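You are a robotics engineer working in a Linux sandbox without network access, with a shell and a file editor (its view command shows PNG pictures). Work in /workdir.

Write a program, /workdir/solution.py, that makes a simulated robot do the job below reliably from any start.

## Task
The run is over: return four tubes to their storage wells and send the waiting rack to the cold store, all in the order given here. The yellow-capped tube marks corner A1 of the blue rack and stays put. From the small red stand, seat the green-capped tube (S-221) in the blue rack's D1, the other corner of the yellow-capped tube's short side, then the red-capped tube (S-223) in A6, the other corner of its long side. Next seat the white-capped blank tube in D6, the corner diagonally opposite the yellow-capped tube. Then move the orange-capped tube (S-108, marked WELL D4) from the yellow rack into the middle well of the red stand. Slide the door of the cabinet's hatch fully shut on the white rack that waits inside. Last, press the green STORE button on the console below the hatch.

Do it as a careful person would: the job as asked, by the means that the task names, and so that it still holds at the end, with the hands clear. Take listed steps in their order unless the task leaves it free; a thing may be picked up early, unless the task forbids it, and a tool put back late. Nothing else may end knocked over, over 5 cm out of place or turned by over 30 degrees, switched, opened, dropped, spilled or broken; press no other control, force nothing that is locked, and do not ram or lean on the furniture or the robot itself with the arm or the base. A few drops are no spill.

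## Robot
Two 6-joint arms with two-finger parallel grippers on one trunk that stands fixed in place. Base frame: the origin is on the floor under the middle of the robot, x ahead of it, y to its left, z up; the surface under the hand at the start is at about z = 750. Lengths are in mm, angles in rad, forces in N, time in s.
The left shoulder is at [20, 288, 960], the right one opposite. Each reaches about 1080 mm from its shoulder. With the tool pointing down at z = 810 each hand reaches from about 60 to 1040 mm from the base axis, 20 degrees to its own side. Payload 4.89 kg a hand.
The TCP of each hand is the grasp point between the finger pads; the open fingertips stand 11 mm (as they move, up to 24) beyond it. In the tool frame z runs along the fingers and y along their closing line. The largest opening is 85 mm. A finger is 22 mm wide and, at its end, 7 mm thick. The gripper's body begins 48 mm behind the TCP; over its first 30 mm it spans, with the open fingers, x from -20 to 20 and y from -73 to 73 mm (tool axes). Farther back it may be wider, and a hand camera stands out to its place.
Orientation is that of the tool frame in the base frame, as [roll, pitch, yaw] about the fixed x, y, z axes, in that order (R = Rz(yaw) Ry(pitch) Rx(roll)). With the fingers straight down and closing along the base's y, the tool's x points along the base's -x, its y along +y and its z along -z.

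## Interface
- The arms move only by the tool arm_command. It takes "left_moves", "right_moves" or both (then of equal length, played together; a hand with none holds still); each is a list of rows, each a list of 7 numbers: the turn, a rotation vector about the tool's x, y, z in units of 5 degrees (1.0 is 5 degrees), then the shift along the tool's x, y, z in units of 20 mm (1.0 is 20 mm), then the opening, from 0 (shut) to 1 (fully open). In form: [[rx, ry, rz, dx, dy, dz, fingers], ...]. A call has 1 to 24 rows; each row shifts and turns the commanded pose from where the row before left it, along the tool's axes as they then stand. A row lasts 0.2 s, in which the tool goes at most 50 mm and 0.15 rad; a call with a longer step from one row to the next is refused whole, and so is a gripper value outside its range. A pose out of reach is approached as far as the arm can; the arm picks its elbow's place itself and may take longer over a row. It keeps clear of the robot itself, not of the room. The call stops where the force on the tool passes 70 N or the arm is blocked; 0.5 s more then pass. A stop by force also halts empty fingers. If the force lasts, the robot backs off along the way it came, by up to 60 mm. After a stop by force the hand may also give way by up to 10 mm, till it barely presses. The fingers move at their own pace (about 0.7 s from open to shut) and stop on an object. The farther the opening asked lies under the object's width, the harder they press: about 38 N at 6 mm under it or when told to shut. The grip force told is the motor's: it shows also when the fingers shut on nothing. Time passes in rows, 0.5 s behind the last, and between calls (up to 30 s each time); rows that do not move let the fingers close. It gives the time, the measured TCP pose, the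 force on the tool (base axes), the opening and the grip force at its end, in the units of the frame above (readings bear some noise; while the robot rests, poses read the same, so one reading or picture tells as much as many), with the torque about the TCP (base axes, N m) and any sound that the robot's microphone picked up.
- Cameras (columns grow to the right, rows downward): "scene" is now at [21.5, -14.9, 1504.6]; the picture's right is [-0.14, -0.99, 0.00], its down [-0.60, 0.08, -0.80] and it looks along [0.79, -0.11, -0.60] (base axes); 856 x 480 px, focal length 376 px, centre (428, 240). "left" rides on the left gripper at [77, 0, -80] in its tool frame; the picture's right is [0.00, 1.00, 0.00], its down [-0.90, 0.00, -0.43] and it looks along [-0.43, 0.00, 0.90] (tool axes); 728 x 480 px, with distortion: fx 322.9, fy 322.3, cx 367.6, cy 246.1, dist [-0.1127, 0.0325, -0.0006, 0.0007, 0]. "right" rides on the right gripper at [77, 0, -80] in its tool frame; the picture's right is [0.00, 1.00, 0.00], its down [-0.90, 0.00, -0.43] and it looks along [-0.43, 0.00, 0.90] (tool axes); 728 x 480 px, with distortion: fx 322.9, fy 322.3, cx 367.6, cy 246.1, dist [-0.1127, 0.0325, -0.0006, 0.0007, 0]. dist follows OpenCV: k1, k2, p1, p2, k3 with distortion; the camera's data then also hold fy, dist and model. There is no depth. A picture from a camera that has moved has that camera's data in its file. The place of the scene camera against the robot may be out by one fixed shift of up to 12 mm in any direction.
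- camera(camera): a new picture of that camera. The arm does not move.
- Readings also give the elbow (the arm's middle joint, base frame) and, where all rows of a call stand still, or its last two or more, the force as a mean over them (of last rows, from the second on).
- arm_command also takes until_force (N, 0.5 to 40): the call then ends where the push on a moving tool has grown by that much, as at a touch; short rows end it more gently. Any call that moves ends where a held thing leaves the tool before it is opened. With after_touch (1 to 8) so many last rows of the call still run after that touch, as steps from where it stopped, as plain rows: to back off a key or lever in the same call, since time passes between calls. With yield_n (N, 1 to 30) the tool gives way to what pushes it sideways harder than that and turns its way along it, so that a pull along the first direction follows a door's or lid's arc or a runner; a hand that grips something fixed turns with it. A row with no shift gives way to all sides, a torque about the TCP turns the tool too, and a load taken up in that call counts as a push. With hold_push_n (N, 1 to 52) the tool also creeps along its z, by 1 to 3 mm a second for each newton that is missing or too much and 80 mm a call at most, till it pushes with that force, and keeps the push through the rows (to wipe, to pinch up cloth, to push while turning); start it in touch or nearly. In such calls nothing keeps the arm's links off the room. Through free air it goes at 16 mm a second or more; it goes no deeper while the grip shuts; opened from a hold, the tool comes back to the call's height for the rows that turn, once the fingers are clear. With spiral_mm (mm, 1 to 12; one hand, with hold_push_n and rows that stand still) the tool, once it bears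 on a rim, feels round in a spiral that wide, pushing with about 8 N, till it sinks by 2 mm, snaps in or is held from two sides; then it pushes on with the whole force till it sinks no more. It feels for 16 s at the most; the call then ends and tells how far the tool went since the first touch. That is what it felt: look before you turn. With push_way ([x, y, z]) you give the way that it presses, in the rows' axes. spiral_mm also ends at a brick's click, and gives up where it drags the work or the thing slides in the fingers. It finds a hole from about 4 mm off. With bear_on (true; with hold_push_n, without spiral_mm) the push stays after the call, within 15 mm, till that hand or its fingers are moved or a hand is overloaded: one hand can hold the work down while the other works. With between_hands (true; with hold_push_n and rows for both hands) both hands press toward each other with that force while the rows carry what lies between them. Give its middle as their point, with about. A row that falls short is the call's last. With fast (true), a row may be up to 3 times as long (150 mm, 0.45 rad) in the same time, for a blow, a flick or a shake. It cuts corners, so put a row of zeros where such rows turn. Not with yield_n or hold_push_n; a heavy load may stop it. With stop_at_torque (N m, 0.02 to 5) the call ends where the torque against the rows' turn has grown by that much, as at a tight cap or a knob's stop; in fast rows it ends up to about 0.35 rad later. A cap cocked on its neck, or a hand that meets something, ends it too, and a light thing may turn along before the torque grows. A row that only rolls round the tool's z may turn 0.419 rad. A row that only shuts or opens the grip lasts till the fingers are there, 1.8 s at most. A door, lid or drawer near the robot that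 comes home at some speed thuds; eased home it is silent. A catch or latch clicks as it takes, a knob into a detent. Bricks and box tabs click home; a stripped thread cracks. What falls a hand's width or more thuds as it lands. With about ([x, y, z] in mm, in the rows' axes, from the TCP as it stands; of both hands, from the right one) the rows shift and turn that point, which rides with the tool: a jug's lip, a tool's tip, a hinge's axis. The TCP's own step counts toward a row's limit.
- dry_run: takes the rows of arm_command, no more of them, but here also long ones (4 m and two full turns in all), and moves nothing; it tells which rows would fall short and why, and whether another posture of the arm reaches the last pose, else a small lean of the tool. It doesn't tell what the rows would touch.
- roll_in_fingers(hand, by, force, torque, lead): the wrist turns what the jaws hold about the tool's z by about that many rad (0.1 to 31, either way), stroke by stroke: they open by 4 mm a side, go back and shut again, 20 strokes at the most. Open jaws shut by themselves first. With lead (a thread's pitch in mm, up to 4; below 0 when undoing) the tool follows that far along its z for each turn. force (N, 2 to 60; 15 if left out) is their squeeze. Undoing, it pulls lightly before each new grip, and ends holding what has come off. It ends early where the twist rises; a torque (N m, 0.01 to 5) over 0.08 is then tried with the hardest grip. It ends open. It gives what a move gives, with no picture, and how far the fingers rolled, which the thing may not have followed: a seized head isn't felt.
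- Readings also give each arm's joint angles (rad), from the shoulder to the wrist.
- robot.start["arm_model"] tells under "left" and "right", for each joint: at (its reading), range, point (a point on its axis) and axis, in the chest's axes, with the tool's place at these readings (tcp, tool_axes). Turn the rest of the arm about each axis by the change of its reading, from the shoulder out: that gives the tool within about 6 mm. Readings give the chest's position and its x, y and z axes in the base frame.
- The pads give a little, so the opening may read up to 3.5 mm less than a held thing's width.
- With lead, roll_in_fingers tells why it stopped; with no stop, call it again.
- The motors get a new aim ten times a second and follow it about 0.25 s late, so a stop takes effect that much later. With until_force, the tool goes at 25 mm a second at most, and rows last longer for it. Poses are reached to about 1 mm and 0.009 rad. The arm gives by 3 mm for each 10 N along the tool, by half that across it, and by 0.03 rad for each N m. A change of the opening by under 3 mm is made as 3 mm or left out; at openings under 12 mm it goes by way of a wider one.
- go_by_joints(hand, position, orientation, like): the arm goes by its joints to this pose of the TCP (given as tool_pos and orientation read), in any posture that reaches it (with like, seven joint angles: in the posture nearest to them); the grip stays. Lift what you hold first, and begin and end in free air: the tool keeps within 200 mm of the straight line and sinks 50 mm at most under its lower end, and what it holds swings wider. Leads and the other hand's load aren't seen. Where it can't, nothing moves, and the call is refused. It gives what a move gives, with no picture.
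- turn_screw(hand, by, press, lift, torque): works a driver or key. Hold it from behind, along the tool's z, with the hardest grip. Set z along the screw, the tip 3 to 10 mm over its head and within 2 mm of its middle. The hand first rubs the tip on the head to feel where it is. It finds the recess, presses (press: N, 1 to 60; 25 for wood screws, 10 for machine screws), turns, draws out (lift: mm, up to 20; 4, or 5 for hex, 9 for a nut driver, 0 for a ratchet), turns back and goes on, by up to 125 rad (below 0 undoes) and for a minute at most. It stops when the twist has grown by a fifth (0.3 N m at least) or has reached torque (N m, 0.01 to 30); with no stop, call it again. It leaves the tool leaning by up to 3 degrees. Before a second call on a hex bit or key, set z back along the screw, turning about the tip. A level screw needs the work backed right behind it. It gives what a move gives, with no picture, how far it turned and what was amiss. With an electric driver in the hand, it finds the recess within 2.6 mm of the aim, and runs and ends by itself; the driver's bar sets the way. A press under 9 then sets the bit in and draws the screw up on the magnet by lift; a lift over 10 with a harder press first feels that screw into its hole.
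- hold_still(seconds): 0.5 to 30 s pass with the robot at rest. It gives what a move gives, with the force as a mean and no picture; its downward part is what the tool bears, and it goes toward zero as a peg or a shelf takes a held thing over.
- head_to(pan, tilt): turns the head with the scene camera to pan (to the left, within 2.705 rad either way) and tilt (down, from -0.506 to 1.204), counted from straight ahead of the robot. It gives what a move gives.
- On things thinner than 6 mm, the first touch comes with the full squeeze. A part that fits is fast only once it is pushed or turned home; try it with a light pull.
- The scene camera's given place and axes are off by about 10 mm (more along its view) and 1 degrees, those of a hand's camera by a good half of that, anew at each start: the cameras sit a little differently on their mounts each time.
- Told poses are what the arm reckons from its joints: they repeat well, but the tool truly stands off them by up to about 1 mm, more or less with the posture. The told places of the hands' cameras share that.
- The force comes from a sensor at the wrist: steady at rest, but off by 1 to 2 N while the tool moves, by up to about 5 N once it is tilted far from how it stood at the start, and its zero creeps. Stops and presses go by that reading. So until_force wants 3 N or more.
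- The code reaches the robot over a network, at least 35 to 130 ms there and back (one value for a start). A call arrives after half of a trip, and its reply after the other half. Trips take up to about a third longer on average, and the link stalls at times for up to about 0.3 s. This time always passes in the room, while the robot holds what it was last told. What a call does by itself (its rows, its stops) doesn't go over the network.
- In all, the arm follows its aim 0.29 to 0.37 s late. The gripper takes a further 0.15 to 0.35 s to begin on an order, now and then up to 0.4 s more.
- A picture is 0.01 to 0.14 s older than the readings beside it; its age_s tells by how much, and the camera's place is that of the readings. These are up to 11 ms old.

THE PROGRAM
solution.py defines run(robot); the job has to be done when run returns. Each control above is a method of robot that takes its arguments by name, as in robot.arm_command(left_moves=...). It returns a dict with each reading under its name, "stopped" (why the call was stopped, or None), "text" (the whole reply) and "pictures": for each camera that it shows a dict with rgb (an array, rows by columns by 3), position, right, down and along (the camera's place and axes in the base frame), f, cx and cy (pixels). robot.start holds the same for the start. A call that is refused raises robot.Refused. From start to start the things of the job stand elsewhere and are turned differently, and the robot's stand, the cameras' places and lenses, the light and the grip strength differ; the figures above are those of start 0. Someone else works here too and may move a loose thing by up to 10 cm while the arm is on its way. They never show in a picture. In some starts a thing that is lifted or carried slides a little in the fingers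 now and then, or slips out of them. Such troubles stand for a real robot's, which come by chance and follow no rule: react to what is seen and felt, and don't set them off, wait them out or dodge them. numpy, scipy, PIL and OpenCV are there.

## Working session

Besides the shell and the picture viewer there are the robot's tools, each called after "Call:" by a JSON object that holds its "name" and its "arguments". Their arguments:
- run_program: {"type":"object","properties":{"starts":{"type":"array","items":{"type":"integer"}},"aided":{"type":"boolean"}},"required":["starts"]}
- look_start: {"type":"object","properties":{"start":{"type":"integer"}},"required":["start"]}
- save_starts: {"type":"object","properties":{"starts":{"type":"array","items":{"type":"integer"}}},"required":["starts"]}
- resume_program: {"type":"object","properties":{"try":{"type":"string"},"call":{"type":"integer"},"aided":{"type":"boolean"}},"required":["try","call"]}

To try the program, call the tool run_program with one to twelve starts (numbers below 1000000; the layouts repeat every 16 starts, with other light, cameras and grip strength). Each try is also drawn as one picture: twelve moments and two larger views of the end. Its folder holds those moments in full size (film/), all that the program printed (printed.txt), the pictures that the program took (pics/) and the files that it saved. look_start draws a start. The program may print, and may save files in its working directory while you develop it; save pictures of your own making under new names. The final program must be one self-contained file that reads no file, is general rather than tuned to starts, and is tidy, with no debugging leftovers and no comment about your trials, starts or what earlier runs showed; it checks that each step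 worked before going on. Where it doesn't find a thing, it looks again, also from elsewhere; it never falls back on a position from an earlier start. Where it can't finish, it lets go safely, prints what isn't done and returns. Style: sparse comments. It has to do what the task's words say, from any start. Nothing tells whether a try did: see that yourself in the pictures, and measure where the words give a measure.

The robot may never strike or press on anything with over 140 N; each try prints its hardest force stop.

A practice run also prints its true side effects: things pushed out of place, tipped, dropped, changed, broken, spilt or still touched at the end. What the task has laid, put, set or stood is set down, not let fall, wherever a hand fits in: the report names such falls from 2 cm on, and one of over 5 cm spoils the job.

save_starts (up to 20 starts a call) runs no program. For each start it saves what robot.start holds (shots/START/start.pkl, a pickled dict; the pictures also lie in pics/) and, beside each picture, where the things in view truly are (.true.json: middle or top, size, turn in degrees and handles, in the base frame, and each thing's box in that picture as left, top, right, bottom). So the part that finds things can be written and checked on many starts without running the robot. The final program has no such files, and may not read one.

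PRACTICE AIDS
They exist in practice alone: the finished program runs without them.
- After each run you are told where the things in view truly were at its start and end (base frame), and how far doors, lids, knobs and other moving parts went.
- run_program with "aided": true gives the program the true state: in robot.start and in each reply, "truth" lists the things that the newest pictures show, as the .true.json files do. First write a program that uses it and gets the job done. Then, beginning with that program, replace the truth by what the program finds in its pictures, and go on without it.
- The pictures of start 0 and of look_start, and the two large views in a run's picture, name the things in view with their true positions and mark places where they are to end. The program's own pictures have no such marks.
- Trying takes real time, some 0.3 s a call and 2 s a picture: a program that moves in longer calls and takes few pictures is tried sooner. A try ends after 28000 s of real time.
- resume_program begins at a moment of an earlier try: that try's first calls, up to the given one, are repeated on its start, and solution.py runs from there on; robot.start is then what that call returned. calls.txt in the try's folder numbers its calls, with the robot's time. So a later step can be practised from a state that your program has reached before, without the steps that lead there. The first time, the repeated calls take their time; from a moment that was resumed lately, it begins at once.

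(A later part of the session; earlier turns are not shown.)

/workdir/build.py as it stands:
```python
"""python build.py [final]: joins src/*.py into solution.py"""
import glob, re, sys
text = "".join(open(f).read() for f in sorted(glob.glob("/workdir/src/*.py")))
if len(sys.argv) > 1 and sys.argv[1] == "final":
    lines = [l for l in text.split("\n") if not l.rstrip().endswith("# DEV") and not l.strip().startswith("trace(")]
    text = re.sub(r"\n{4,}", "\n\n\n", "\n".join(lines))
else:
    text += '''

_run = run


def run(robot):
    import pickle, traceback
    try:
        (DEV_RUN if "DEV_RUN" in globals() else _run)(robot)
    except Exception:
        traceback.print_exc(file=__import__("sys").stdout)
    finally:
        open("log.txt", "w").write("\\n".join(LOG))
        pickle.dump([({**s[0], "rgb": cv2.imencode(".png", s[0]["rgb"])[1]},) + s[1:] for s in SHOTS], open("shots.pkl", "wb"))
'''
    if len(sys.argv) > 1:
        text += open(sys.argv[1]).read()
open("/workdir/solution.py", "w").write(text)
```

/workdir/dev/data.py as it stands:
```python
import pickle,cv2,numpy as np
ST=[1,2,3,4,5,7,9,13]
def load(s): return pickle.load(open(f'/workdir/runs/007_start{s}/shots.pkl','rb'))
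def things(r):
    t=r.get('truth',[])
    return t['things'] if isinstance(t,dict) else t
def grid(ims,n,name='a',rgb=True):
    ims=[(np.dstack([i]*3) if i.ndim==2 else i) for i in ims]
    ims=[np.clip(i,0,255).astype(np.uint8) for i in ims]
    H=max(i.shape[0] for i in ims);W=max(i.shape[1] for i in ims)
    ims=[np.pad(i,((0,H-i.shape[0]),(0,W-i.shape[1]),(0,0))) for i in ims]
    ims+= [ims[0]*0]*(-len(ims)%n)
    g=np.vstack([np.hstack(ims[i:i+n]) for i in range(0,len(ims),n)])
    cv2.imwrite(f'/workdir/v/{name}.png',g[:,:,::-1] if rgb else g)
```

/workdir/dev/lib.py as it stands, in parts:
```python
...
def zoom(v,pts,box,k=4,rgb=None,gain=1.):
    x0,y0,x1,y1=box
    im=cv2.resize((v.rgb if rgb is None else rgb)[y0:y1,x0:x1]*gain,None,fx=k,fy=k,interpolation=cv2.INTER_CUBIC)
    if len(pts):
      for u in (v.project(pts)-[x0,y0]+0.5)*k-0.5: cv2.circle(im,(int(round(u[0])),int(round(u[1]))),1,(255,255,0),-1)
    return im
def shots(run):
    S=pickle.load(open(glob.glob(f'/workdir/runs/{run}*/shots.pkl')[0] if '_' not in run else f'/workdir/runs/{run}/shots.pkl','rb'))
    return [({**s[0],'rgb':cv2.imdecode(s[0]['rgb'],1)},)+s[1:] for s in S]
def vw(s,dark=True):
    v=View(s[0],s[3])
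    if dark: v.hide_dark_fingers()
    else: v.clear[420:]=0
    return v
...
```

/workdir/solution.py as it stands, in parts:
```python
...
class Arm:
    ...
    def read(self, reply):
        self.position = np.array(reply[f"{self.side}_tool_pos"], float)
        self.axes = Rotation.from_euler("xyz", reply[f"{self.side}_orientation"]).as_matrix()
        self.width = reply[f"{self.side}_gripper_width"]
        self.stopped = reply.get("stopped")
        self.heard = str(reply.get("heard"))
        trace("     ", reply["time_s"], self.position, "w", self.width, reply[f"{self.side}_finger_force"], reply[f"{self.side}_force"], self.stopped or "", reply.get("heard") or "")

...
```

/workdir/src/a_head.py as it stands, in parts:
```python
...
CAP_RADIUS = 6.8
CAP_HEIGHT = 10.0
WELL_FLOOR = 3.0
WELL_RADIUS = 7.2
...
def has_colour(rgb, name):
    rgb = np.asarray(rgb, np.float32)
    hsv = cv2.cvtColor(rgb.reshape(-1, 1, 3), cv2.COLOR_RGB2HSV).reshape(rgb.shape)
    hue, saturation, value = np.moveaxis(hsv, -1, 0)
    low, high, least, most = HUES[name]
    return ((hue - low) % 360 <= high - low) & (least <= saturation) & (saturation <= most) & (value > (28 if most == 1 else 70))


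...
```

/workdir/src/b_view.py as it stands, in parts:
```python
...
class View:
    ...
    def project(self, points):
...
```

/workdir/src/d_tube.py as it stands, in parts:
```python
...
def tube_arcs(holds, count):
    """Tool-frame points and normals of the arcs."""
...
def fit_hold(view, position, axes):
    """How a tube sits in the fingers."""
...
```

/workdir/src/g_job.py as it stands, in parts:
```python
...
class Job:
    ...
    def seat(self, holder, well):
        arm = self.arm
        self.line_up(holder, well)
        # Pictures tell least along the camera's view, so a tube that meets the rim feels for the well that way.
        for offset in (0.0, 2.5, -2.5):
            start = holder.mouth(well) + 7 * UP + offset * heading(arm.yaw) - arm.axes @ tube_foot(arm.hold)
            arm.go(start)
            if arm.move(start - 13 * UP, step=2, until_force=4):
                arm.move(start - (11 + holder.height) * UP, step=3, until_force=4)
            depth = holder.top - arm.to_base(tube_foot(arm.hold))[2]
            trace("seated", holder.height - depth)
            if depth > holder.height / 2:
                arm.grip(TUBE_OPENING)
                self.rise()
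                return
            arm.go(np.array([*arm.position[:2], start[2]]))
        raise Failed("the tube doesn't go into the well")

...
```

```bash
cd /workdir && sed -i 's/for offset in (0.0, 2.5, -2.5):/for offset in (0.0, 1.6, -1.6, 3.2, -3.2):/' src/g_job.py && grep -n "for offset in (0.0" src/g_job.py && rm -rf keep/src_v3 && cp -r src keep/src_v3 && python build.py final && cp solution.py keep/v3_final.py && python -m pyflakes solution.py; python - <<'E'
import ast,re
s=open('/workdir/solution.py').read()
t=ast.parse(s)
names=[n.id for n in ast.walk(t) if isinstance(n,ast.Name)]+[n.attr for n in ast.walk(t) if isinstance(n,ast.Attribute)]
from collections import Counter
c=Counter(names)
for n in ast.walk(t):
    if isinstance(n,(ast.FunctionDef,ast.ClassDef)) and c[n.name]==0: print('unused def',n.name)
for k,v in c.items():
    if v==1 and (k.isupper()): print('once',k)
print(max(len(l) for l in s.split('\n')), len(s.split('\n')))
print([ (i+1,len(l)) for i,l in enumerate(s.split('\n')) if len(l)>120])
E
python build.py dev/d2.py
```

```text
198:        for offset in (0.0, 1.6, -1.6, 3.2, -3.2):
unused def __init__
unused def __init__
unused def __init__
unused def __init__
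once CAP_HEIGHT
once MORPH_ELLIPSE
once MORPH_OPEN
once COLOR_RGB2HSV
once BORDER_CONSTANT
once CC_STAT_AREA
129 1126
[(72, 129)]
python3.13: No module named pyflakes
```

```bash
cd /workdir && python - <<'E'
p='src/a_head.py'
s=open(p).read()
s=s.replace("CAP_HEIGHT = 10.0\n","")
s=s.replace("""    return ((hue - low) % 360 <= high - low) & (least <= saturation) & (saturation <= most) & (value > (28 if most == 1 else 70))
""","""    bright = value > (28 if most == 1 else 70)
    return ((hue - low) % 360 <= high - low) & (least <= saturation) & (saturation <= most) & bright
""")
open(p,'w').write(s)
E
grep -n CAP_HEIGHT -r src dev/lib.py; python build.py dev/d2.py
```

```text
(no output)
```

Call:
{"name": "run_program", "arguments": {"starts": [7,3,9,12], "aided": true}}

```text
start 7: the program ran to its end; ended at 1058 s after 598 calls; force stops 0; side effects: none; picture: runs/017_start7/film.png
truly, at the start (base frame, mm): blue rack well d-one top [603.0, -264.0, 753.0], turned -176.0 degrees; sample tube middle [470.0, -138.0, 775.0], turned -90.0 degrees; blue rack well a-six top [517.0, -324.0, 753.0], turned -176.0 degrees; blue rack well d-six top [513.0, -271.0, 753.0], turned -176.0 degrees; small tube stand centre well top [470.0, -110.0, 753.0], turned -90.0 degrees; hatch sliding door middle [1067.0, -321.0, 1283.0], slid to 142.0 (shut 0.0, open 232.0); store button middle [818.0, 35.0, 799.0], slid to -0.0 (shut 0.0, open 3.0); expired sample tube middle [607.0, -318.0, 775.0], turned -164.0 degrees; clear guard door middle [650.0, 311.0, 1416.0], turned to 0.0 degrees (shut 0.0, open 60.0)
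truly, at the end (base frame, mm): sample tube middle [603.0, -265.0, 775.0], turned 102.0 degrees; blue rack well d-one top [603.0, -264.0, 753.0], turned -176.0 degrees; sample tube middle [517.0, -325.0, 775.0], turned 113.0 degrees; blue rack well a-six top [518.0, -325.0, 753.0], turned -176.0 degrees; blue rack well d-six top [514.0, -271.0, 753.0], turned -176.0 degrees; sample tube middle [471.0, -110.0, 775.0], turned -90.0 degrees; small tube stand centre well top [470.0, -110.0, 753.0], turned -90.0 degrees; hatch sliding door middle [1067.0, -321.0, 1283.0], slid to 142.0 (shut 0.0, open 232.0); store button middle [818.0, 35.0, 799.0], slid to -0.0 (shut 0.0, open 3.0); expired sample tube middle [608.0, -318.0, 775.0], turned -164.0 degrees; tube cap middle [471.0, -110.0, 797.0], turned -90.0 degrees; small tube stand middle [470.0, -110.0, 762.0], turned -90.0 degrees; tube cap middle [513.0, -272.0, 797.0], turned 75.0 degrees; tube rack middle [610.0, -170.0, 763.0], turned -90.0 degrees; tube cap middle [603.0, -265.0, 797.0], turned 102.0 degrees; tube cap middle [517.0, -325.0, 797.0], turned 113.0 degrees
truly, parts that move: hatch sliding door slides from 0 (shut) to 232 (open) mm: 142 at the start, 142 to 142 on the way, 142 at the end; store button slides from 0 (shut) to 3 (open) mm: -0 at the start, -0 to -0 on the way, -0 at the end; clear guard door turns from 0 (shut) to 60 (open) degrees: 0 at the start, 0 to 0 on the way, 0 at the end; warmer temperature dial turns from 0 (shut) to 180 (open) degrees: 0 at the start, 0 to 0 on the way, 0 at the end; warmer start button slides from 0 (shut) to 3 (open) mm: -0 at the start, -0 to -0 on the way, -0 at the end; vortexer mode dial turns from 0 (shut) to 90 (open) degrees: 0 at the start, 0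 to 0 on the way, 0 at the end; tube drawer slides from 0 (shut) to 360 (open) mm: 0 at the start, 0 to 0 on the way, 0 at the end; vortexer cup slides from 0 (shut) to 3 (open) mm: -0 at the start, -0 to -0 on the way, -0 at the end
The green tube: the tube slipped out of the fingers.
The green tube: the tube doesn't go into the well.
The green tube: the tube doesn't go into the well.
The green tube: the tube doesn't go into the well.
The green tube: the tube doesn't go into the well.
The red tube: the tube slipped out of the fingers.
The white tube: the tube slipped out of the fingers.
The orange tube: the tube slipped out of the fingers.
The orange tube: the tube isn't seen.
The orange tube: the tube isn't seen.
The orange tube: the tube isn't seen.
All steps are done.

start 3: the program ran to its end; ended at 1377 s after 708 calls; force stops 0; side effects: none; picture: runs/017_start3/film.png
truly, at the start (base frame, mm): sample tube middle [470.0, 218.0, 775.0], turned -90.0 degrees; blue rack well d-one top [588.0, -8.0, 753.0], turned 166.0 degrees; blue rack well a-six top [488.0, -38.0, 753.0], turned 166.0 degrees; blue rack well d-six top [501.0, 14.0, 753.0], turned 166.0 degrees; small tube stand centre well top [470.0, 190.0, 753.0], turned -90.0 degrees; hatch sliding door middle [1067.0, -21.0, 1283.0], slid to 142.0 (shut 0.0, open 232.0); store button middle [818.0, 335.0, 799.0], slid to -0.0 (shut 0.0, open 3.0); expired sample tube middle [575.0, -60.0, 775.0], turned 178.0 degrees; clear guard door middle [651.0, 611.0, 1416.0], turned to 0.0 degrees (shut 0.0, open 60.0)
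truly, at the end (base frame, mm): sample tube middle [588.0, -8.0, 775.0], turned 79.0 degrees; blue rack well d-one top [588.0, -9.0, 753.0], turned 166.0 degrees; sample tube middle [488.0, -39.0, 775.0], turned -49.0 degrees; blue rack well a-six top [488.0, -38.0, 753.0], turned 166.0 degrees; blank tube middle [501.0, 13.0, 775.0], turned -85.0 degrees; blue rack well d-six top [501.0, 14.0, 753.0], turned 166.0 degrees; sample tube middle [529.0, 178.0, 757.0], turned 33.0 degrees; small tube stand centre well top [470.0, 190.0, 753.0], turned -90.0 degrees; hatch sliding door middle [1067.0, -21.0, 1283.0], slid to 142.0 (shut 0.0, open 232.0); store button middle [818.0, 335.0, 799.0], slid to -0.0 (shut 0.0, open 3.0); expired sample tube middle [575.0, -61.0, 775.0], turned 177.0 degrees; tube cap middle [501.0, 13.0, 797.0], turned -85.0 degrees; tube cap middle [588.0, -8.0, 797.0], turned 79.0 degrees; tube cap middle [488.0, -39.0, 797.0], turned -49.0 degrees; tube cap middle [575.0, -61.0, 797.0], turned 177.0 degrees; tube rack middle [538.0, -23.0, 763.0], turned 166.0 degrees
truly, parts that move: hatch sliding door slides from 0 (shut) to 232 (open) mm: 142 at the start, 142 to 142 on the way, 142 at the end; store button slides from 0 (shut) to 3 (open) mm: -0 at the start, -0 to -0 on the way, -0 at the end; clear guard door turns from 0 (shut) to 60 (open) degrees: 0 at the start, 0 to 0 on the way, 0 at the end; warmer temperature dial turns from 0 (shut) to 180 (open) degrees: 0 at the start, 0 to 0 on the way, 0 at the end; warmer start button slides from 0 (shut) to 3 (open) mm: -0 at the start, -0 to -0 on the way, -0 at the end; vortexer mode dial turns from 0 (shut) to 90 (open) degrees: 0 at the start, 0 to 0 on the way, 0 at the end; vortexer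 cup slides from 0 (shut) to 3 (open) mm: -0 at the start, -0 to -0 on the way, -0 at the end; tube drawer slides from 0 (shut) to 360 (open) mm: 0 at the start, 0 to 0 on the way, 0 at the end
The green tube: the tube slipped out of the fingers.
The red tube: the tube slipped out of the fingers.
The white tube: the tube slipped out of the fingers.
The white tube: the fingers don't find the fallen tube's cap.
The white tube: the fingers don't find the fallen tube's cap.
The orange tube: the tube slipped out of the fingers.
The orange tube: the tube isn't seen.
The orange tube: the tube isn't seen.
The orange tube: the tube isn't seen.
The orange tube: the tube isn't seen.
The orange tube: the tube isn't seen.
The orange tube: the tube isn't seen.
The orange tube: the tube isn't seen.
Traceback (most recent call last):
  File "solution.py", line 1146, in run
    step()
    ~~~~^^
  File "solution.py", line 1139, in <lambda>
    ("orange tube to the stand", lambda: job.transfer("orange", job.yellow, job.stand, job.middle_well)),
                                         ~~~~~~~~~~~~^^^^^^^^^^^^^^^^^^^^^^^^^^^^^^^^^^^^^^^^^^^^^^^^^^
  File "solution.py", line 1178, in transfer
    real_transfer(self, colour, source, target, find_well)
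    ~~~~~~~~~~~~~^^^^^^^^^^^^^^^^^^^^^^^^^^^^^^^^^^^^^^^^^
  File "solution.py", line 949, in transfer
    raise trouble
  File "solution.py", line 937, in transfer
    raise Failed("the tube isn't seen")
<run_path>.Failed: the tube isn't seen
Stopped: the tube isn't seen. Not done: orange tube to the stand, shut the hatch, press STORE.

start 9: the program ran to its end; ended at 396 s after 270 calls; force stops 0; side effects: none; picture: runs/017_start9/film.png
truly, at the start (base frame, mm): sample tube middle [470.0, 218.0, 775.0], turned -90.0 degrees; blue rack well d-one top [558.0, -79.0, 753.0], turned 53.0 degrees; blue rack well a-six top [570.0, 25.0, 753.0], turned 53.0 degrees; blank tube middle [470.0, 190.0, 775.0], turned -90.0 degrees; blue rack well d-six top [613.0, -8.0, 753.0], turned 53.0 degrees; small tube stand centre well top [470.0, 190.0, 753.0], turned -90.0 degrees; hatch sliding door middle [1067.0, -21.0, 1283.0], slid to 142.0 (shut 0.0, open 232.0); store button middle [818.0, 335.0, 799.0], slid to -0.0 (shut 0.0, open 3.0); expired sample tube middle [515.0, -46.0, 775.0], turned 65.0 degrees; clear guard door middle [651.0, 611.0, 1416.0], turned to 0.0 degrees (shut 0.0, open 60.0)
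truly, at the end (base frame, mm): sample tube middle [558.0, -80.0, 775.0], turned -90.0 degrees; blue rack well d-one top [558.0, -79.0, 753.0], turned 53.0 degrees; sample tube middle [570.0, 24.0, 775.0], turned 2.0 degrees; blue rack well a-six top [570.0, 25.0, 753.0], turned 53.0 degrees; blank tube middle [377.0, 85.0, 772.0], turned -90.0 degrees; blue rack well d-six top [613.0, -8.0, 753.0], turned 53.0 degrees; sample tube middle [583.0, 175.0, 775.0], turned -90.0 degrees; small tube stand centre well top [470.0, 190.0, 753.0], turned -90.0 degrees; hatch sliding door middle [1067.0, -21.0, 1283.0], slid to 142.0 (shut 0.0, open 232.0); store button middle [818.0, 335.0, 799.0], slid to -0.0 (shut 0.0, open 3.0); expired sample tube middle [515.0, -46.0, 775.0], turned 65.0 degrees; tube cap middle [377.0, 85.0, 794.0], turned -90.0 degrees; small tube stand middle [470.0, 190.0, 762.0], turned -90.0 degrees; tube cap middle [515.0, -46.0, 797.0], turned 65.0 degrees; tube cap middle [570.0, 24.0, 797.0], turned 2.0 degrees; tube cap middle [583.0, 175.0, 797.0], turned -90.0 degrees
truly, parts that move: hatch sliding door slides from 0 (shut) to 232 (open) mm: 142 at the start, 142 to 142 on the way, 142 at the end; store button slides from 0 (shut) to 3 (open) mm: -0 at the start, -0 to -0 on the way, -0 at the end; clear guard door turns from 0 (shut) to 60 (open) degrees: 0 at the start, 0 to 0 on the way, 0 at the end; warmer temperature dial turns from 0 (shut) to 180 (open) degrees: 0 at the start, 0 to 0 on the way, 0 at the end; warmer start button slides from 0 (shut) to 3 (open) mm: -0 at the start, -0 to -0 on the way, -0 at the end; scan button slides from 0 (shut) to 3 (open) mm: -0 at the start, -0 to -0 on the way, -0 at the end; vortexer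 mode dial turns from 0 (shut) to 90 (open) degrees: 0 at the start, 0 to 0 on the way, 0 at the end; vortexer cup slides from 0 (shut) to 3 (open) mm: -0 at the start, -0 to -0 on the way, -0 at the end
The green tube: the tube slipped out of the fingers.
The red tube: the tube slipped out of the fingers.
The white tube: the tube slipped out of the fingers.
The white tube: the tube doesn't line up with the well.
The white tube: the tube doesn't line up with the well.
The white tube: the tube doesn't line up with the well.
The white tube: the tube doesn't line up with the well.
The white tube: the tube doesn't line up with the well.
The white tube: the tube doesn't line up with the well.
The white tube: the tube doesn't line up with the well.
Traceback (most recent call last):
  File "solution.py", line 1146, in run
    step()
    ~~~~^^
  File "solution.py", line 1138, in <lambda>
    ("white tube to D6", lambda: job.transfer("white", job.stand, job.blue, lambda: job.corner_well(-1, -1))),
                                 ~~~~~~~~~~~~^^^^^^^^^^^^^^^^^^^^^^^^^^^^^^^^^^^^^^^^^^^^^^^^^^^^^^^^^^^^^^^
  File "solution.py", line 1178, in transfer
    real_transfer(self, colour, source, target, find_well)
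    ~~~~~~~~~~~~~^^^^^^^^^^^^^^^^^^^^^^^^^^^^^^^^^^^^^^^^^
  File "solution.py", line 949, in transfer
    raise trouble
  File "solution.py", line 940, in transfer
    self.seat(target, well)
    ~~~~~~~~~^^^^^^^^^^^^^^
  File "solution.py", line 899, in seat
    self.line_up(holder, well)
    ~~~~~~~~~~~~^^^^^^^^^^^^^^
  File "solution.py", line 895, in line_up
    raise Failed("the tube doesn't line up with the well")
<run_path>.Failed: the tube doesn't line up with the well
Stopped: the tube doesn't line up with the well. Not done: white tube to D6, orange tube to the stand, shut the hatch, press STORE.

start 12: the program ran to its end; ended at 547 s after 343 calls; force stops 0; side effects: none; picture: runs/017_start12/film.png
truly, at the start (base frame, mm): sample tube middle [470.0, 218.0, 775.0], turned -90.0 degrees; blue rack well d-one top [565.0, -73.0, 753.0], turned 86.0 degrees; sample tube middle [470.0, 162.0, 775.0], turned -90.0 degrees; blue rack well a-six top [517.0, 20.0, 753.0], turned 86.0 degrees; blank tube middle [470.0, 190.0, 775.0], turned -90.0 degrees; blue rack well d-six top [571.0, 17.0, 753.0], turned 86.0 degrees; sample tube middle [583.0, 175.0, 775.0], turned -90.0 degrees; small tube stand centre well top [470.0, 190.0, 753.0], turned -90.0 degrees; hatch sliding door middle [1067.0, -21.0, 1283.0], slid to 142.0 (shut 0.0, open 232.0); store button middle [818.0, 335.0, 799.0], slid to -0.0 (shut 0.0, open 3.0); expired sample tube middle [511.0, -69.0, 775.0], turned 98.0 degrees; clear guard door middle [651.0, 611.0, 1416.0], turned to 0.0 degrees (shut 0.0, open 60.0)
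truly, at the end (base frame, mm): sample tube middle [565.0, -72.0, 775.0], turned 4.0 degrees; blue rack well d-one top [565.0, -73.0, 753.0], turned 87.0 degrees; sample tube middle [516.0, 21.0, 775.0], turned 79.0 degrees; blue rack well a-six top [517.0, 20.0, 753.0], turned 87.0 degrees; blank tube middle [572.0, 17.0, 775.0], turned -95.0 degrees; blue rack well d-six top [571.0, 17.0, 753.0], turned 87.0 degrees; sample tube middle [470.0, 190.0, 775.0], turned -90.0 degrees; small tube stand centre well top [470.0, 190.0, 753.0], turned -90.0 degrees; hatch sliding door middle [1067.0, -21.0, 1283.0], slid to 142.0 (shut 0.0, open 232.0); store button middle [818.0, 335.0, 799.0], slid to -0.0 (shut 0.0, open 3.0); expired sample tube middle [511.0, -69.0, 775.0], turned 99.0 degrees; tube cap middle [470.0, 190.0, 797.0], turned -90.0 degrees; small tube stand middle [470.0, 190.0, 762.0], turned -90.0 degrees; vortexer mode dial middle [632.0, 342.0, 817.0], turned to 0.0 degrees (shut 0.0, open 90.0); tube rack middle [610.0, 130.0, 763.0], turned -90.0 degrees; tube cap middle [516.0, 21.0, 797.0], turned 79.0 degrees
truly, parts that move: hatch sliding door slides from 0 (shut) to 232 (open) mm: 142 at the start, 142 to 142 on the way, 142 at the end; store button slides from 0 (shut) to 3 (open) mm: -0 at the start, -0 to -0 on the way, -0 at the end; clear guard door turns from 0 (shut) to 60 (open) degrees: 0 at the start, 0 to 0 on the way, 0 at the end; warmer temperature dial turns from 0 (shut) to 180 (open) degrees: 0 at the start, 0 to 0 on the way, 0 at the end; vortexer mode dial turns from 0 (shut) to 90 (open) degrees: 0 at the start, 0 to 0 on the way, 0 at the end; vortexer cup slides from 0 (shut) to 3 (open) mm: -0 at the start, -0 to -0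 on the way, -0 at the end; tube drawer slides from 0 (shut) to 360 (open) mm: 0 at the start, 0 to 0 on the way, 0 at the end
The green tube: the tube slipped out of the fingers.
The green tube: the tube doesn't go into the well.
The green tube: the tube doesn't go into the well.
The red tube: the tube slipped out of the fingers.
The white tube: the tube slipped out of the fingers.
The orange tube: the tube slipped out of the fingers.
All steps are done.
```

```bash
cd /workdir && for s in 7 3 9 12; do echo "=== $s"; grep -E "^(COLOUR|DROP|loose|hold|miss|seated|FAILED)" runs/017_start$s/log.txt | cut -c1-260; done; cat dev/lib.py
```

```text
=== 7
COLOUR green
DROP [('sample tube', [507.0, -198.0, 757.0], 89), ('sample tube', [470.0, -138.0, 775.0], 0), ('blank tube', [470.0, -110.0, 775.0], 0), ('sample tube', [583.0, -125.0, 775.0], 0), ('tube cap', [486.0, -205.0, 757.0], 89), ('tube cap', [607.0, -318.0, 797.0],
FAILED the tube slipped out of the fingers
loose 0.39 [483.81, -90.41, 774.21] [0.0, 0.0, 1.0]
loose 0.42 [500.71, -199.61, 756.51] [0.94, 0.34, 0.0]
hold [-1.44, -0.74, -3.1, -0.04, 0.0] 1
miss [0.15, 4.32]
hold [-1.11, -0.85, -3.47, -0.04, 0.0] 1
miss [0.11, 0.3]
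seated 33.83
seated 33.53
seated 33.61
seated 33.72
seated 33.42
FAILED the tube doesn't go into the well
hold [-0.9, -0.72, -3.91, -0.05, 0.0] 1
miss [-0.81, 0.78]
seated 34.06
seated 33.96
seated 34.27
seated 34.16
seated 34.06
FAILED the tube doesn't go into the well
hold [-1.04, -0.78, -4.09, -0.05, 0.0] 1
miss [-0.13, 0.93]
seated 34.35
seated 34.25
seated 34.05
seated 34.15
seated 34.26
FAILED the tube doesn't go into the well
hold [-0.85, -0.77, -3.9, -0.05, 0.0] 1
miss [-0.05, 0.26]
seated 34.06
seated 34.26
seated 34.17
seated 33.86
seated 34.06
FAILED the tube doesn't go into the well
hold [-1.83, -0.69, -2.67, -0.05, 0.0] 1
miss [-0.06, 0.9]
seated 33.37
seated 33.17
seated 33.27
seated 33.07
seated 10.07
COLOUR red
DROP [('sample tube', [603.0, -265.0, 775.0], 0), ('sample tube', [539.0, -270.0, 782.0], 88), ('tube cap', [607.0, -318.0, 797.0], 0), ('tube cap', [603.0, -265.0, 797.0], 0), ('tube cap', [547.0, -250.0, 783.0], 88)]
FAILED the tube slipped out of the fingers
loose 0.59 [537.11, -268.51, 782.51] [0.42, 0.91, 0.0]
hold [3.16, -0.91, 9.68, 0.03, 0.0] 1
miss [0.45, -5.97]
hold [2.96, -1.05, 10.77, 0.04, 0.0] 1
miss [0.28, 0.37]
seated 18.64
seated 18.84
seated 18.74
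seated -4.36
COLOUR white
DROP [('sample tube', [603.0, -265.0, 775.0], 0), ('sample tube', [517.0, -324.0, 775.0], 0), ('blank tube', [582.0, -312.0, 783.0], 89), ('tube cap', [517.0, -324.0, 797.0], 0), ('tube cap', [607.0, -318.0, 797.0], 0), ('tube cap', [591.0, -333.0, 783.0], 89)
FAILED the tube slipped out of the fingers
loose 0.67 [581.31, -315.31, 782.51] [-0.42, 0.91, 0.0]
hold [-1.72, -1.12, -1.84, -0.04, 0.0] 1
miss [-0.72, 3.37]
seated 32.08
seated 32.19
seated 9.08
COLOUR orange
DROP [('sample tube', [603.0, -265.0, 775.0], 0), ('sample tube', [517.0, -325.0, 775.0], 0), ('blank tube', [513.0, -272.0, 775.0], 0), ('sample tube', [482.0, -148.0, 796.0], 0), ('tube cap', [482.0, -148.0, 818.0], 0), ('tube cap', [513.0, -272.0, 797.0], 0
FAILED the tube slipped out of the fingers
loose 0.55 [483.81, -148.91, 774.21] [0.0, 0.0, 1.0]
loose 0.56 [482.51, -150.21, 774.21] [0.0, 0.0, 1.0]
FAILED the tube isn't seen
loose 0.58 [483.81, -148.91, 774.21] [0.0, 0.0, 1.0]
FAILED the tube isn't seen
loose 0.58 [483.81, -148.91, 774.21] [0.0, 0.0, 1.0]
FAILED the tube isn't seen
loose 0.56 [483.81, -148.91, 800.21] [0.0, 0.0, 1.0]
hold [0.48, -0.69, 6.11, 0.0, 0.01] 1
miss [-0.77, 0.07]
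seated 2.69
=== 3
COLOUR green
DROP [('sample tube', [540.0, 61.0, 757.0], 89), ('tube cap', [575.0, -60.0, 797.0], 0), ('tube cap', [562.0, 60.0, 757.0], 89), ('tube cap', [470.0, 162.0, 797.0], 0), ('tube cap', [583.0, 175.0, 797.0], 0), ('tube cap', [470.0, 190.0, 797.0], 0)]
FAILED the tube slipped out of the fingers
loose 0.35 [548.95, 63.64, 755.23] [-0.94, 0.34, 0.0]
hold [2.2, 1.19, 10.99, 0.05, 0.01] 1
miss [1.04, 4.69]
hold [2.76, 0.93, 10.1, 0.05, 0.01] 1
miss [-0.19, 0.13]
seated 18.44
seated 18.54
seated 18.45
seated -4.56
COLOUR red
DROP [('sample tube', [588.0, -8.0, 775.0], 0), ('sample tube', [480.0, 84.0, 757.0], 89), ('blank tube', [470.0, 190.0, 775.0], 0), ('sample tube', [583.0, 175.0, 775.0], 0), ('tube cap', [469.0, 65.0, 757.0], 89), ('tube cap', [470.0, 190.0, 797.0], 0), ('tu
FAILED the tube slipped out of the fingers
loose 0.49 [476.15, 76.64, 755.23] [0.5, 0.87, 0.0]
hold [2.98, 0.58, 11.12, 0.04, 0.01] 1
miss [0.03, 4.92]
hold [2.86, 0.86, 10.96, 0.05, 0.01] 1
miss [-0.07, 0.89]
seated 19.99
seated -3.11
COLOUR white
DROP [('sample tube', [588.0, -8.0, 775.0], 0), ('sample tube', [488.0, -39.0, 775.0], 0), ('blank tube', [512.0, 118.0, 757.0], 89), ('sample tube', [583.0, 175.0, 775.0], 0), ('tube cap', [588.0, -8.0, 797.0], 0), ('tube cap', [488.0, -39.0, 797.0], 0), ('tu
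FAILED the tube slipped out of the fingers
loose 0.61 [511.25, 118.24, 755.23] [0.0, 1.0, 0.0]
FAILED the fingers don't find the fallen tube's cap
loose 0.72 [382.55, 89.64, 755.23] [0.0, 1.0, 0.0]
FAILED the fingers don't find the fallen tube's cap
loose 0.77 [376.05, 93.54, 755.23] [0.0, 1.0, 0.0]
hold [-1.81, 0.5, -0.28, -0.03, -0.0] 1
miss [0.16, -2.94]
seated 30.86
seated 30.97
seated 31.07
seated 31.17
seated 8.37
COLOUR orange
DROP [('sample tube', [588.0, -8.0, 775.0], 0), ('sample tube', [529.0, 178.0, 757.0], 89), ('tube cap', [541.0, 160.0, 757.0], 89), ('tube cap', [501.0, 13.0, 797.0], 0), ('tube cap', [588.0, -8.0, 797.0], 0)]
FAILED the tube slipped out of the fingers
loose 0.44 [482.65, 150.74, 772.93] [0.0, 0.0, 1.0]
loose 0.44 [482.65, 178.04, 772.93] [0.0, 0.0, 1.0]
FAILED the tube isn't seen
loose 0.39 [482.65, 178.04, 772.93] [0.0, 0.0, 1.0]
FAILED the tube isn't seen
loose 0.43 [482.65, 178.04, 772.93] [0.0, 0.0, 1.0]
FAILED the tube isn't seen
loose 0.43 [482.65, 179.34, 772.93] [0.0, 0.0, 1.0]
FAILED the tube isn't seen
loose 0.43 [482.65, 178.04, 772.93] [0.0, 0.0, 1.0]
FAILED the tube isn't seen
loose 0.43 [482.65, 178.04, 772.93] [0.0, 0.0, 1.0]
FAILED the tube isn't seen
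loose 0.42 [481.35, 149.44, 772.93] [0.0, 0.0, 1.0]
FAILED the tube isn't seen
=== 9
COLOUR green
DROP [('sample tube', [530.0, 90.0, 772.0], 0), ('sample tube', [470.0, 162.0, 775.0], 0), ('blank tube', [470.0, 190.0, 775.0], 0), ('sample tube', [583.0, 175.0, 775.0], 0), ('tube cap', [530.0, 90.0, 794.0], 0), ('tube cap', [515.0, -46.0, 797.0], 0), ('tub
FAILED the tube slipped out of the fingers
loose 0.6 [530.04, 90.54, 774.39] [0.0, 0.0, 1.0]
hold [0.74, -0.0, 4.19, -0.0, 0.0] 1
miss [-0.19, -0.19]
seated 3.01
COLOUR red
DROP [('sample tube', [558.0, -80.0, 775.0], 0), ('sample tube', [525.0, 63.0, 757.0], 89), ('blank tube', [470.0, 190.0, 775.0], 0), ('sample tube', [583.0, 175.0, 775.0], 0), ('tube cap', [543.0, 50.0, 757.0], 89), ('tube cap', [515.0, -46.0, 797.0], 0), ('t
FAILED the tube slipped out of the fingers
loose 0.48 [527.44, 60.64, 756.69] [-0.82, 0.57, 0.0]
hold [3.34, -0.28, 12.51, 0.04, -0.0] 1
miss [-0.43, 5.95]
hold [3.6, -0.06, 11.55, 0.04, 0.0] 1
miss [0.46, 0.21]
seated 18.91
seated -3.99
COLOUR white
DROP [('sample tube', [558.0, -80.0, 775.0], 0), ('sample tube', [570.0, 24.0, 775.0], 0), ('blank tube', [506.0, 124.0, 772.0], 0), ('sample tube', [583.0, 175.0, 775.0], 0), ('tube cap', [506.0, 124.0, 794.0], 0), ('tube cap', [570.0, 24.0, 797.0], 0), ('tub
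FAILED the tube slipped out of the fingers
loose 0.7 [506.64, 124.34, 774.39] [0.0, 0.0, 1.0]
hold [-0.41, -0.17, -5.28, 0.14, 0.0] 1
miss [0.28, 5.91]
hold [0.64, -0.19, 4.37, 0.0, 0.01] 1
miss [-0.12, -6.96]
hold [-0.43, 0.64, -4.46, 0.12, -0.0] 1
miss [0.02, 5.81]
hold [0.65, -0.33, 3.88, 0.0, 0.01] 1
miss [-0.51, -6.01]
FAILED the tube doesn't line up with the well
hold [-0.23, -0.08, -5.38, 0.34, 0.0] 1
miss [0.26, 14.96]
hold [0.48, -0.2, 3.91, -0.0, 0.0] 1
miss [-0.64, -17.77]
hold [-0.11, -0.37, -6.27, 0.14, 0.0] 1
miss [-0.16, 5.87]
hold [0.57, -0.49, 4.1, 0.0, 0.0] 1
miss [-0.02, -7.55]
FAILED the tube doesn't line up with the well
hold [0.26, 0.1, -6.62, 0.14, 0.0] 1
miss [0.65, 6.33]
hold [0.66, -0.24, 4.24, -0.0, 0.0] 1
miss [-0.24, -7.99]
hold [-0.24, -0.33, -6.18, 0.15, 0.0] 1
miss [-0.17, 5.81]
hold [0.56, -0.08, 3.79, -0.0, 0.0] 1
miss [0.05, -7.08]
FAILED the tube doesn't line up with the well
hold [-0.6, 0.04, -5.13, 0.35, 0.0] 1
miss [0.32, 14.91]
hold [0.63, -0.33, 4.1, 0.0, 0.0] 1
miss [-0.88, -19.03]
hold [-0.57, 0.08, -5.02, 0.35, 0.0] 1
miss [0.37, 14.87]
hold [-0.41, 0.3, -5.57, 0.14, -0.0] 1
miss [-0.16, -9.46]
FAILED the tube doesn't line up with the well
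hold [0.51, -0.2, 4.04, 0.0, 0.0] 1
miss [-0.3, -7.01]
hold [0.05, -0.19, -6.38, 0.15, 0.0] 1
miss [-0.14, 5.95]
hold [0.72, -0.25, 3.92, -0.0, 0.0] 1
miss [-0.44, -8.21]
hold [-0.22, -0.14, -5.37, 0.34, -0.0] 1
miss [0.68, 14.88]
FAILED the tube doesn't line up with the well
hold [0.53, -0.03, 4.38, 0.0, 0.0] 1
miss [-0.29, -18.34]
hold [-0.64, -0.0, -5.04, 0.34, 0.0] 1
miss [0.53, 15.16]
hold [0.72, -0.18, 3.42, 0.0, 0.0] 1
miss [-0.59, -17.88]
hold [0.1, -0.2, -6.31, 0.14, 0.0] 1
miss [0.54, 5.99]
FAILED the tube doesn't line up with the well
hold [0.51, -0.21, 4.39, 0.0, 0.0] 1
miss [-0.14, -8.39]
hold [-0.09, -0.03, -6.14, 0.15, 0.0] 1
miss [-0.39, 5.92]
hold [0.54, -0.23, 4.48, 0.0, 0.0] 1
miss [-0.33, -7.59]
hold [-0.1, 0.14, -5.41, 0.34, 0.0] 1
miss [0.21, 15.34]
FAILED the tube doesn't line up with the well
=== 12
COLOUR green
DROP [('sample tube', [523.0, 149.0, 757.0], 89), ('sample tube', [470.0, 162.0, 775.0], 0), ('blank tube', [470.0, 190.0, 775.0], 0), ('sample tube', [583.0, 175.0, 775.0], 0), ('tube cap', [470.0, 162.0, 797.0], 0), ('tube cap', [470.0, 190.0, 797.0], 0), ('
FAILED the tube slipped out of the fingers
loose 0.33 [521.57, 150.5, 756.16] [1.0, 0.09, 0.0]
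hold [-1.08, -0.15, -4.47, -0.05, -0.0] 1
miss [0.54, -4.57]
hold [-1.48, -0.03, -4.3, -0.05, -0.0] 1
miss [0.43, -0.03]
seated 35.17
seated 35.06
seated 34.57
seated 34.77
seated 34.77
FAILED the tube doesn't go into the well
hold [-1.7, -0.02, -4.03, -0.06, -0.0] 1
miss [0.15, -1.68]
seated 34.48
seated 34.17
seated 34.28
seated 34.18
seated 34.28
FAILED the tube doesn't go into the well
hold [-1.52, 0.26, -3.84, -0.06, 0.0] 1
miss [-0.07, -1.07]
seated 34.19
seated 34.29
seated 34.29
seated 33.9
seated 10.99
COLOUR red
DROP [('sample tube', [565.0, -72.0, 775.0], 0), ('sample tube', [496.0, 68.0, 757.0], 89), ('blank tube', [470.0, 190.0, 775.0], 0), ('sample tube', [583.0, 175.0, 775.0], 0), ('tube cap', [475.0, 64.0, 757.0], 89), ('tube cap', [511.0, -69.0, 797.0], 0), ('t
FAILED the tube slipped out of the fingers
loose 0.42 [490.37, 67.3, 756.16] [0.98, 0.17, 0.0]
hold [2.8, 0.77, 9.42, 0.02, 0.01] 1
miss [0.6, 3.69]
seated 21.32
seated -1.28
COLOUR white
DROP [('sample tube', [565.0, -72.0, 775.0], 0), ('sample tube', [516.0, 21.0, 775.0], 0), ('blank tube', [509.0, 85.0, 757.0], 89), ('sample tube', [583.0, 175.0, 775.0], 0), ('tube cap', [516.0, 21.0, 797.0], 0), ('tube cap', [514.0, 63.0, 757.0], 89), ('tub
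FAILED the tube slipped out of the fingers
loose 0.62 [508.57, 84.2, 756.16] [-0.26, 0.97, 0.0]
hold [2.89, 0.24, 10.75, 0.04, 0.0] 1
miss [0.19, 4.71]
hold [3.33, 0.16, 9.33, 0.04, -0.0] 1
miss [0.36, 0.5]
seated 20.26
seated -2.74
COLOUR orange
DROP [('sample tube', [565.0, -72.0, 775.0], 0), ('sample tube', [516.0, 21.0, 775.0], 0), ('blank tube', [572.0, 17.0, 775.0], 0), ('sample tube', [496.0, 218.0, 772.0], 0), ('tube cap', [496.0, 218.0, 794.0], 0), ('tube cap', [516.0, 21.0, 797.0], 0), ('tube
FAILED the tube slipped out of the fingers
loose 0.61 [496.87, 219.4, 773.86] [0.0, 0.0, 1.0]
hold [0.34, 0.57, 4.95, 0.0, 0.0] 1
miss [1.0, -0.27]
seated 2.38
import glob,sys
sys.path.insert(0,'/workdir/dev')
from data import *
PIXEL=0.5
for f in sorted(glob.glob('/workdir/src/*.py')): exec(compile(open(f).read(),f,'exec'))
def holders():
    return Holder('blue','blue',(RL,RW,26),18,(6,4)),Holder('yellow','yellow',(RL,RW,26),18,(6,4)),Holder('stand','red',(88,36,24),28,(3,1))
RL,RW=125,83
def tr(r):
    T={t['name']:t for t in things(r)}
    d1,a6,d6=[np.array(T['blue rack well '+n]['top'][:2]) for n in('d-one','a-six','d-six')]
    return dict(blue=np.r_[(d1+a6)/2,np.radians(T['blue rack well d-one']['yaw'])],stand=np.r_[T['small tube stand centre well']['top'][:2],np.radians(T['small tube stand centre well']['yaw'])],yellow=np.r_[610,T['store button']['centre'][1]-205,-np.pi/2])
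np.set_printoptions(precision=2,suppress=True,linewidth=170)
import os
def calib(s):
    f=f'/workdir/dev/cal{s}.pkl'
    if os.path.exists(f): return pickle.load(open(f,'rb'))
    S=load(s); B,Y,R=holders(); T=tr(S[2][2]); fits=[]
    vs=[View(S[i][2]['pictures'][S[i][1]]) for i in range(3,8)]
    for v in vs:
        v.hide_dark_fingers(); fits.append(B.fit(v,T['blue'],60,False)); B.pose=fits[-1][0]
    out=calibrate(vs,fits,B); pickle.dump(out,open(f,'wb')); return out
def zoom(v,pts,box,k=4,rgb=None,gain=1.):
    x0,y0,x1,y1=box
    im=cv2.resize((v.rgb if rgb is None else rgb)[y0:y1,x0:x1]*gain,None,fx=k,fy=k,interpolation=cv2.INTER_CUBIC)
    if len(pts):
      for u in (v.project(pts)-[x0,y0]+0.5)*k-0.5: cv2.circle(im,(int(round(u[0])),int(round(u[1]))),1,(255,255,0),-1)
    return im
def shots(run):
    S=pickle.load(open(glob.glob(f'/workdir/runs/{run}*/shots.pkl')[0] if '_' not in run else f'/workdir/runs/{run}/shots.pkl','rb'))
    return [({**s[0],'rgb':cv2.imdecode(s[0]['rgb'],1)},)+s[1:] for s in S]
def vw(s,dark=True):
    v=View(s[0],s[3])
    if dark: v.hide_dark_fingers()
    else: v.clear[420:]=0
    return v
def drops(s,run='012'):
    D,poses,bench=pickle.load(open(f'/workdir/runs/{run}_start{s}/drop.pkl','rb'))
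    return [(d[0],{**d[1],'rgb':cv2.imdecode(d[1]['rgb'],1)})+d[2:] for d in D],poses,bench
```

```bash
cd /workdir && awk '/^COLOUR white/{f=1} f' runs/017_start3/log.txt | grep -v "  fit" | awk '/^loose/{g=1} g' | head -60 | cut -c1-170; awk '/^COLOUR white/{f=1} f' runs/017_start9/log.txt | grep -E "^(hold|   pic)" | grep -B1 ^hold | head -12
```

```text
loose 0.61 [511.25, 118.24, 755.23] [0.0, 1.0, 0.0]
      379.3 [514.8, 102.8, 875.8] w 26.8 0.0 [-0.2, -0.7, 0.7]  
      381.0 [510.9, 118.3, 842.7] w 26.8 0.0 [0.2, -0.7, 0.4]  
      385.0 [511.0, 118.3, 773.5] w 26.8 0.0 [0.2, -0.4, 0.8] stopped in row 2 (left hand): the force on the tool changed by as much as was asked; the commanded pose now 
      386.0 [511.3, 118.2, 844.1] w 26.8 0.0 [-0.1, -0.3, 0.1]  
      386.9 [511.0, 118.2, 844.4] w 26.8 0.1 [0.1, -0.4, -0.4]  
      390.6 [504.3, 118.0, 844.5] w 62.8 0.1 [0.3, -1.0, 0.2]  
      394.1 [503.6, 117.8, 774.5] w 62.8 0.0 [0.3, -0.3, 0.2]  
      399.7 [503.7, 117.9, 774.7] w 49.2 25.5 [0.4, -0.4, 0.4]  
      401.0 [503.6, 118.0, 883.7] w 49.2 25.5 [0.1, -0.4, -0.3]  
      402.5 [376.3, 92.3, 883.2] w 49.2 25.5 [0.1, -0.4, 0.2]  
      403.6 [376.3, 92.2, 833.9] w 49.2 25.8 [0.1, -0.9, 0.5]  
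      409.0 [376.6, 92.1, 775.9] w 49.2 25.6 [0.4, -0.3, 0.7]  
      410.2 [376.7, 92.0, 774.4] w 49.2 25.4 [0.1, -0.5, 1.0] stopped in row 2 (left hand): the force on the tool changed by as much as was asked; the commanded pose now 
      411.5 [376.7, 92.0, 774.4] w 65.2 0.1 [0.1, -0.4, 0.4]  
      412.6 [376.9, 91.9, 844.6] w 65.2 0.1 [0.5, 0.0, -0.5]  
      413.5 [376.7, 91.9, 844.3] w 65.2 0.1 [0.1, 0.0, -0.1]  
      417.4 [383.7, 120.9, 844.5] w 28.0 0.1 [2.0, 1.2, -0.4]  
      421.2 [383.6, 120.6, 774.5] w 28.0 0.1 [1.7, 1.5, -0.2] stopped in row 2 (left hand): the force on the tool changed by as much as was asked; the commanded pose now 
      422.3 [384.3, 120.9, 844.4] w 28.0 0.2 [2.6, 0.9, -1.5]  
      424.5 [384.4, 121.2, 844.6] w 28.0 0.0 [-0.3, -0.3, -0.3]  
      430.0 [384.3, 74.7, 843.6] w 28.0 0.1 [-1.6, -0.5, 1.1]  
      431.9 [383.7, 62.9, 843.9] w 28.0 0.1 [-0.8, -2.9, 1.4]  
      435.8 [383.6, 63.5, 774.4] w 28.0 0.2 [-1.7, -2.1, 3.4] stopped in row 2 (left hand): the force on the tool changed by as much as was asked; the commanded pose now 
      436.8 [384.2, 63.1, 844.3] w 28.0 0.2 [-1.4, -2.4, 1.3]  
      439.1 [383.8, 63.4, 844.7] w 28.0 0.2 [0.0, -0.3, -0.3]  
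FAILED the fingers don't find the fallen tube's cap
      440.0 [384.0, 63.1, 883.0] w 28.0 0.0 [0.2, -0.5, -0.2]  
      445.5 [454.9, 200.7, 883.6] w 28.0 0.0 [0.0, -1.0, 0.0]  
      447.1 [469.0, 229.7, 883.5] w 28.0 0.0 [0.2, -1.0, 0.0]  
   pic 41
cap red stand white 0 [0.0, 0.2]
      449.3 [537.8, 15.2, 883.3] w 28.0 0.1 [0.4, -0.2, 0.8]  
   pic 42
cap blue rack white 12 [0.6, 0.63]
      452.0 [609.1, 169.7, 883.2] w 28.0 0.1 [0.1, -0.4, 0.2]  
   pic 43
cap yellow rack white 21 [0.47, 0.5]
      454.5 [469.5, 229.6, 883.1] w 28.0 0.2 [0.5, -0.7, -0.2]  
   pic 44
cap red stand white 0 [0.0, 0.2]
      458.5 [509.8, 189.6, 882.9] w 28.0 0.1 [-0.5, -0.3, 0.4]  
   pic 45
cap red stand white 0 [0.0, 0.0]
      462.4 [469.8, 148.9, 882.7] w 28.0 0.1 [0.4, -0.5, -0.1]  
   pic 46
cap red stand white 2 [0.0, 0.23]
      468.2 [526.3, 38.4, 883.0] w 28.0 0.0 [0.3, 0.2, 0.2]  
      469.9 [538.2, 15.8, 883.0] w 28.0 0.1 [0.0, -0.6, -0.1]  
   pic 47
cap blue rack white 8 [0.57, 0.57]
      474.5 [578.5, -24.4, 882.8] w 28.0 0.0 [0.0, -0.2, 0.2]  
   pic 48
cap blue rack white 1 [0.53, 0.57]
      479.1 [537.6, -65.1, 882.9] w 28.0 0.0 [0.5, -0.1, 0.1]  
   pic 49
cap blue rack white 12 [0.2, 0.2]
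      485.6 [596.8, 129.0, 883.0] w 28.0 0.0 [0.2, -1.0, 0.2]  
      487.3 [609.0, 169.4, 882.6] w 28.0 0.1 [0.3, -0.5, 0.0]  
   pic 50
   pic 41
hold [-0.41, -0.17, -5.28, 0.14, 0.0] 1
   pic 42
hold [0.64, -0.19, 4.37, 0.0, 0.01] 1
   pic 43
hold [-0.43, 0.64, -4.46, 0.12, -0.0] 1
   pic 44
hold [0.65, -0.33, 3.88, 0.0, 0.01] 1
--
   pic 46
hold [-0.23, -0.08, -5.38, 0.34, 0.0] 1
   pic 47
```

```bash
cd /workdir && cat > dev/t12.py <<'E'
exec(open('/workdir/dev/lib.py').read())
S=shots('017_start9')
ims=[]
for i in (41,42,46):
    s=S[i]; v=vw(s); h=fit_hold(v,s[1],s[2]); print(i,h)
    for hh in (h,np.array([0.6,-0.2,4.1,0,0])):
        p=tube_arcs(hh,7)[0][0]@s[2].T+s[1]
        c=v.project(p).mean(0).astype(int)
        ims.append(zoom(v,p,(310,215,430,365),k=4))
im=np.vstack([np.hstack(ims[0::2]),np.hstack(ims[1::2])])
cv2.imwrite('/workdir/v/a.png',np.clip(im,0,255).astype(np.uint8)[...,::-1])
E
python dev/t12.py
```

```text
41 [-0.41 -0.17 -5.28  0.14  0.  ]
42 [ 0.64 -0.19  4.37  0.    0.01]
46 [-0.23 -0.08 -5.38  0.34  0.  ]
```

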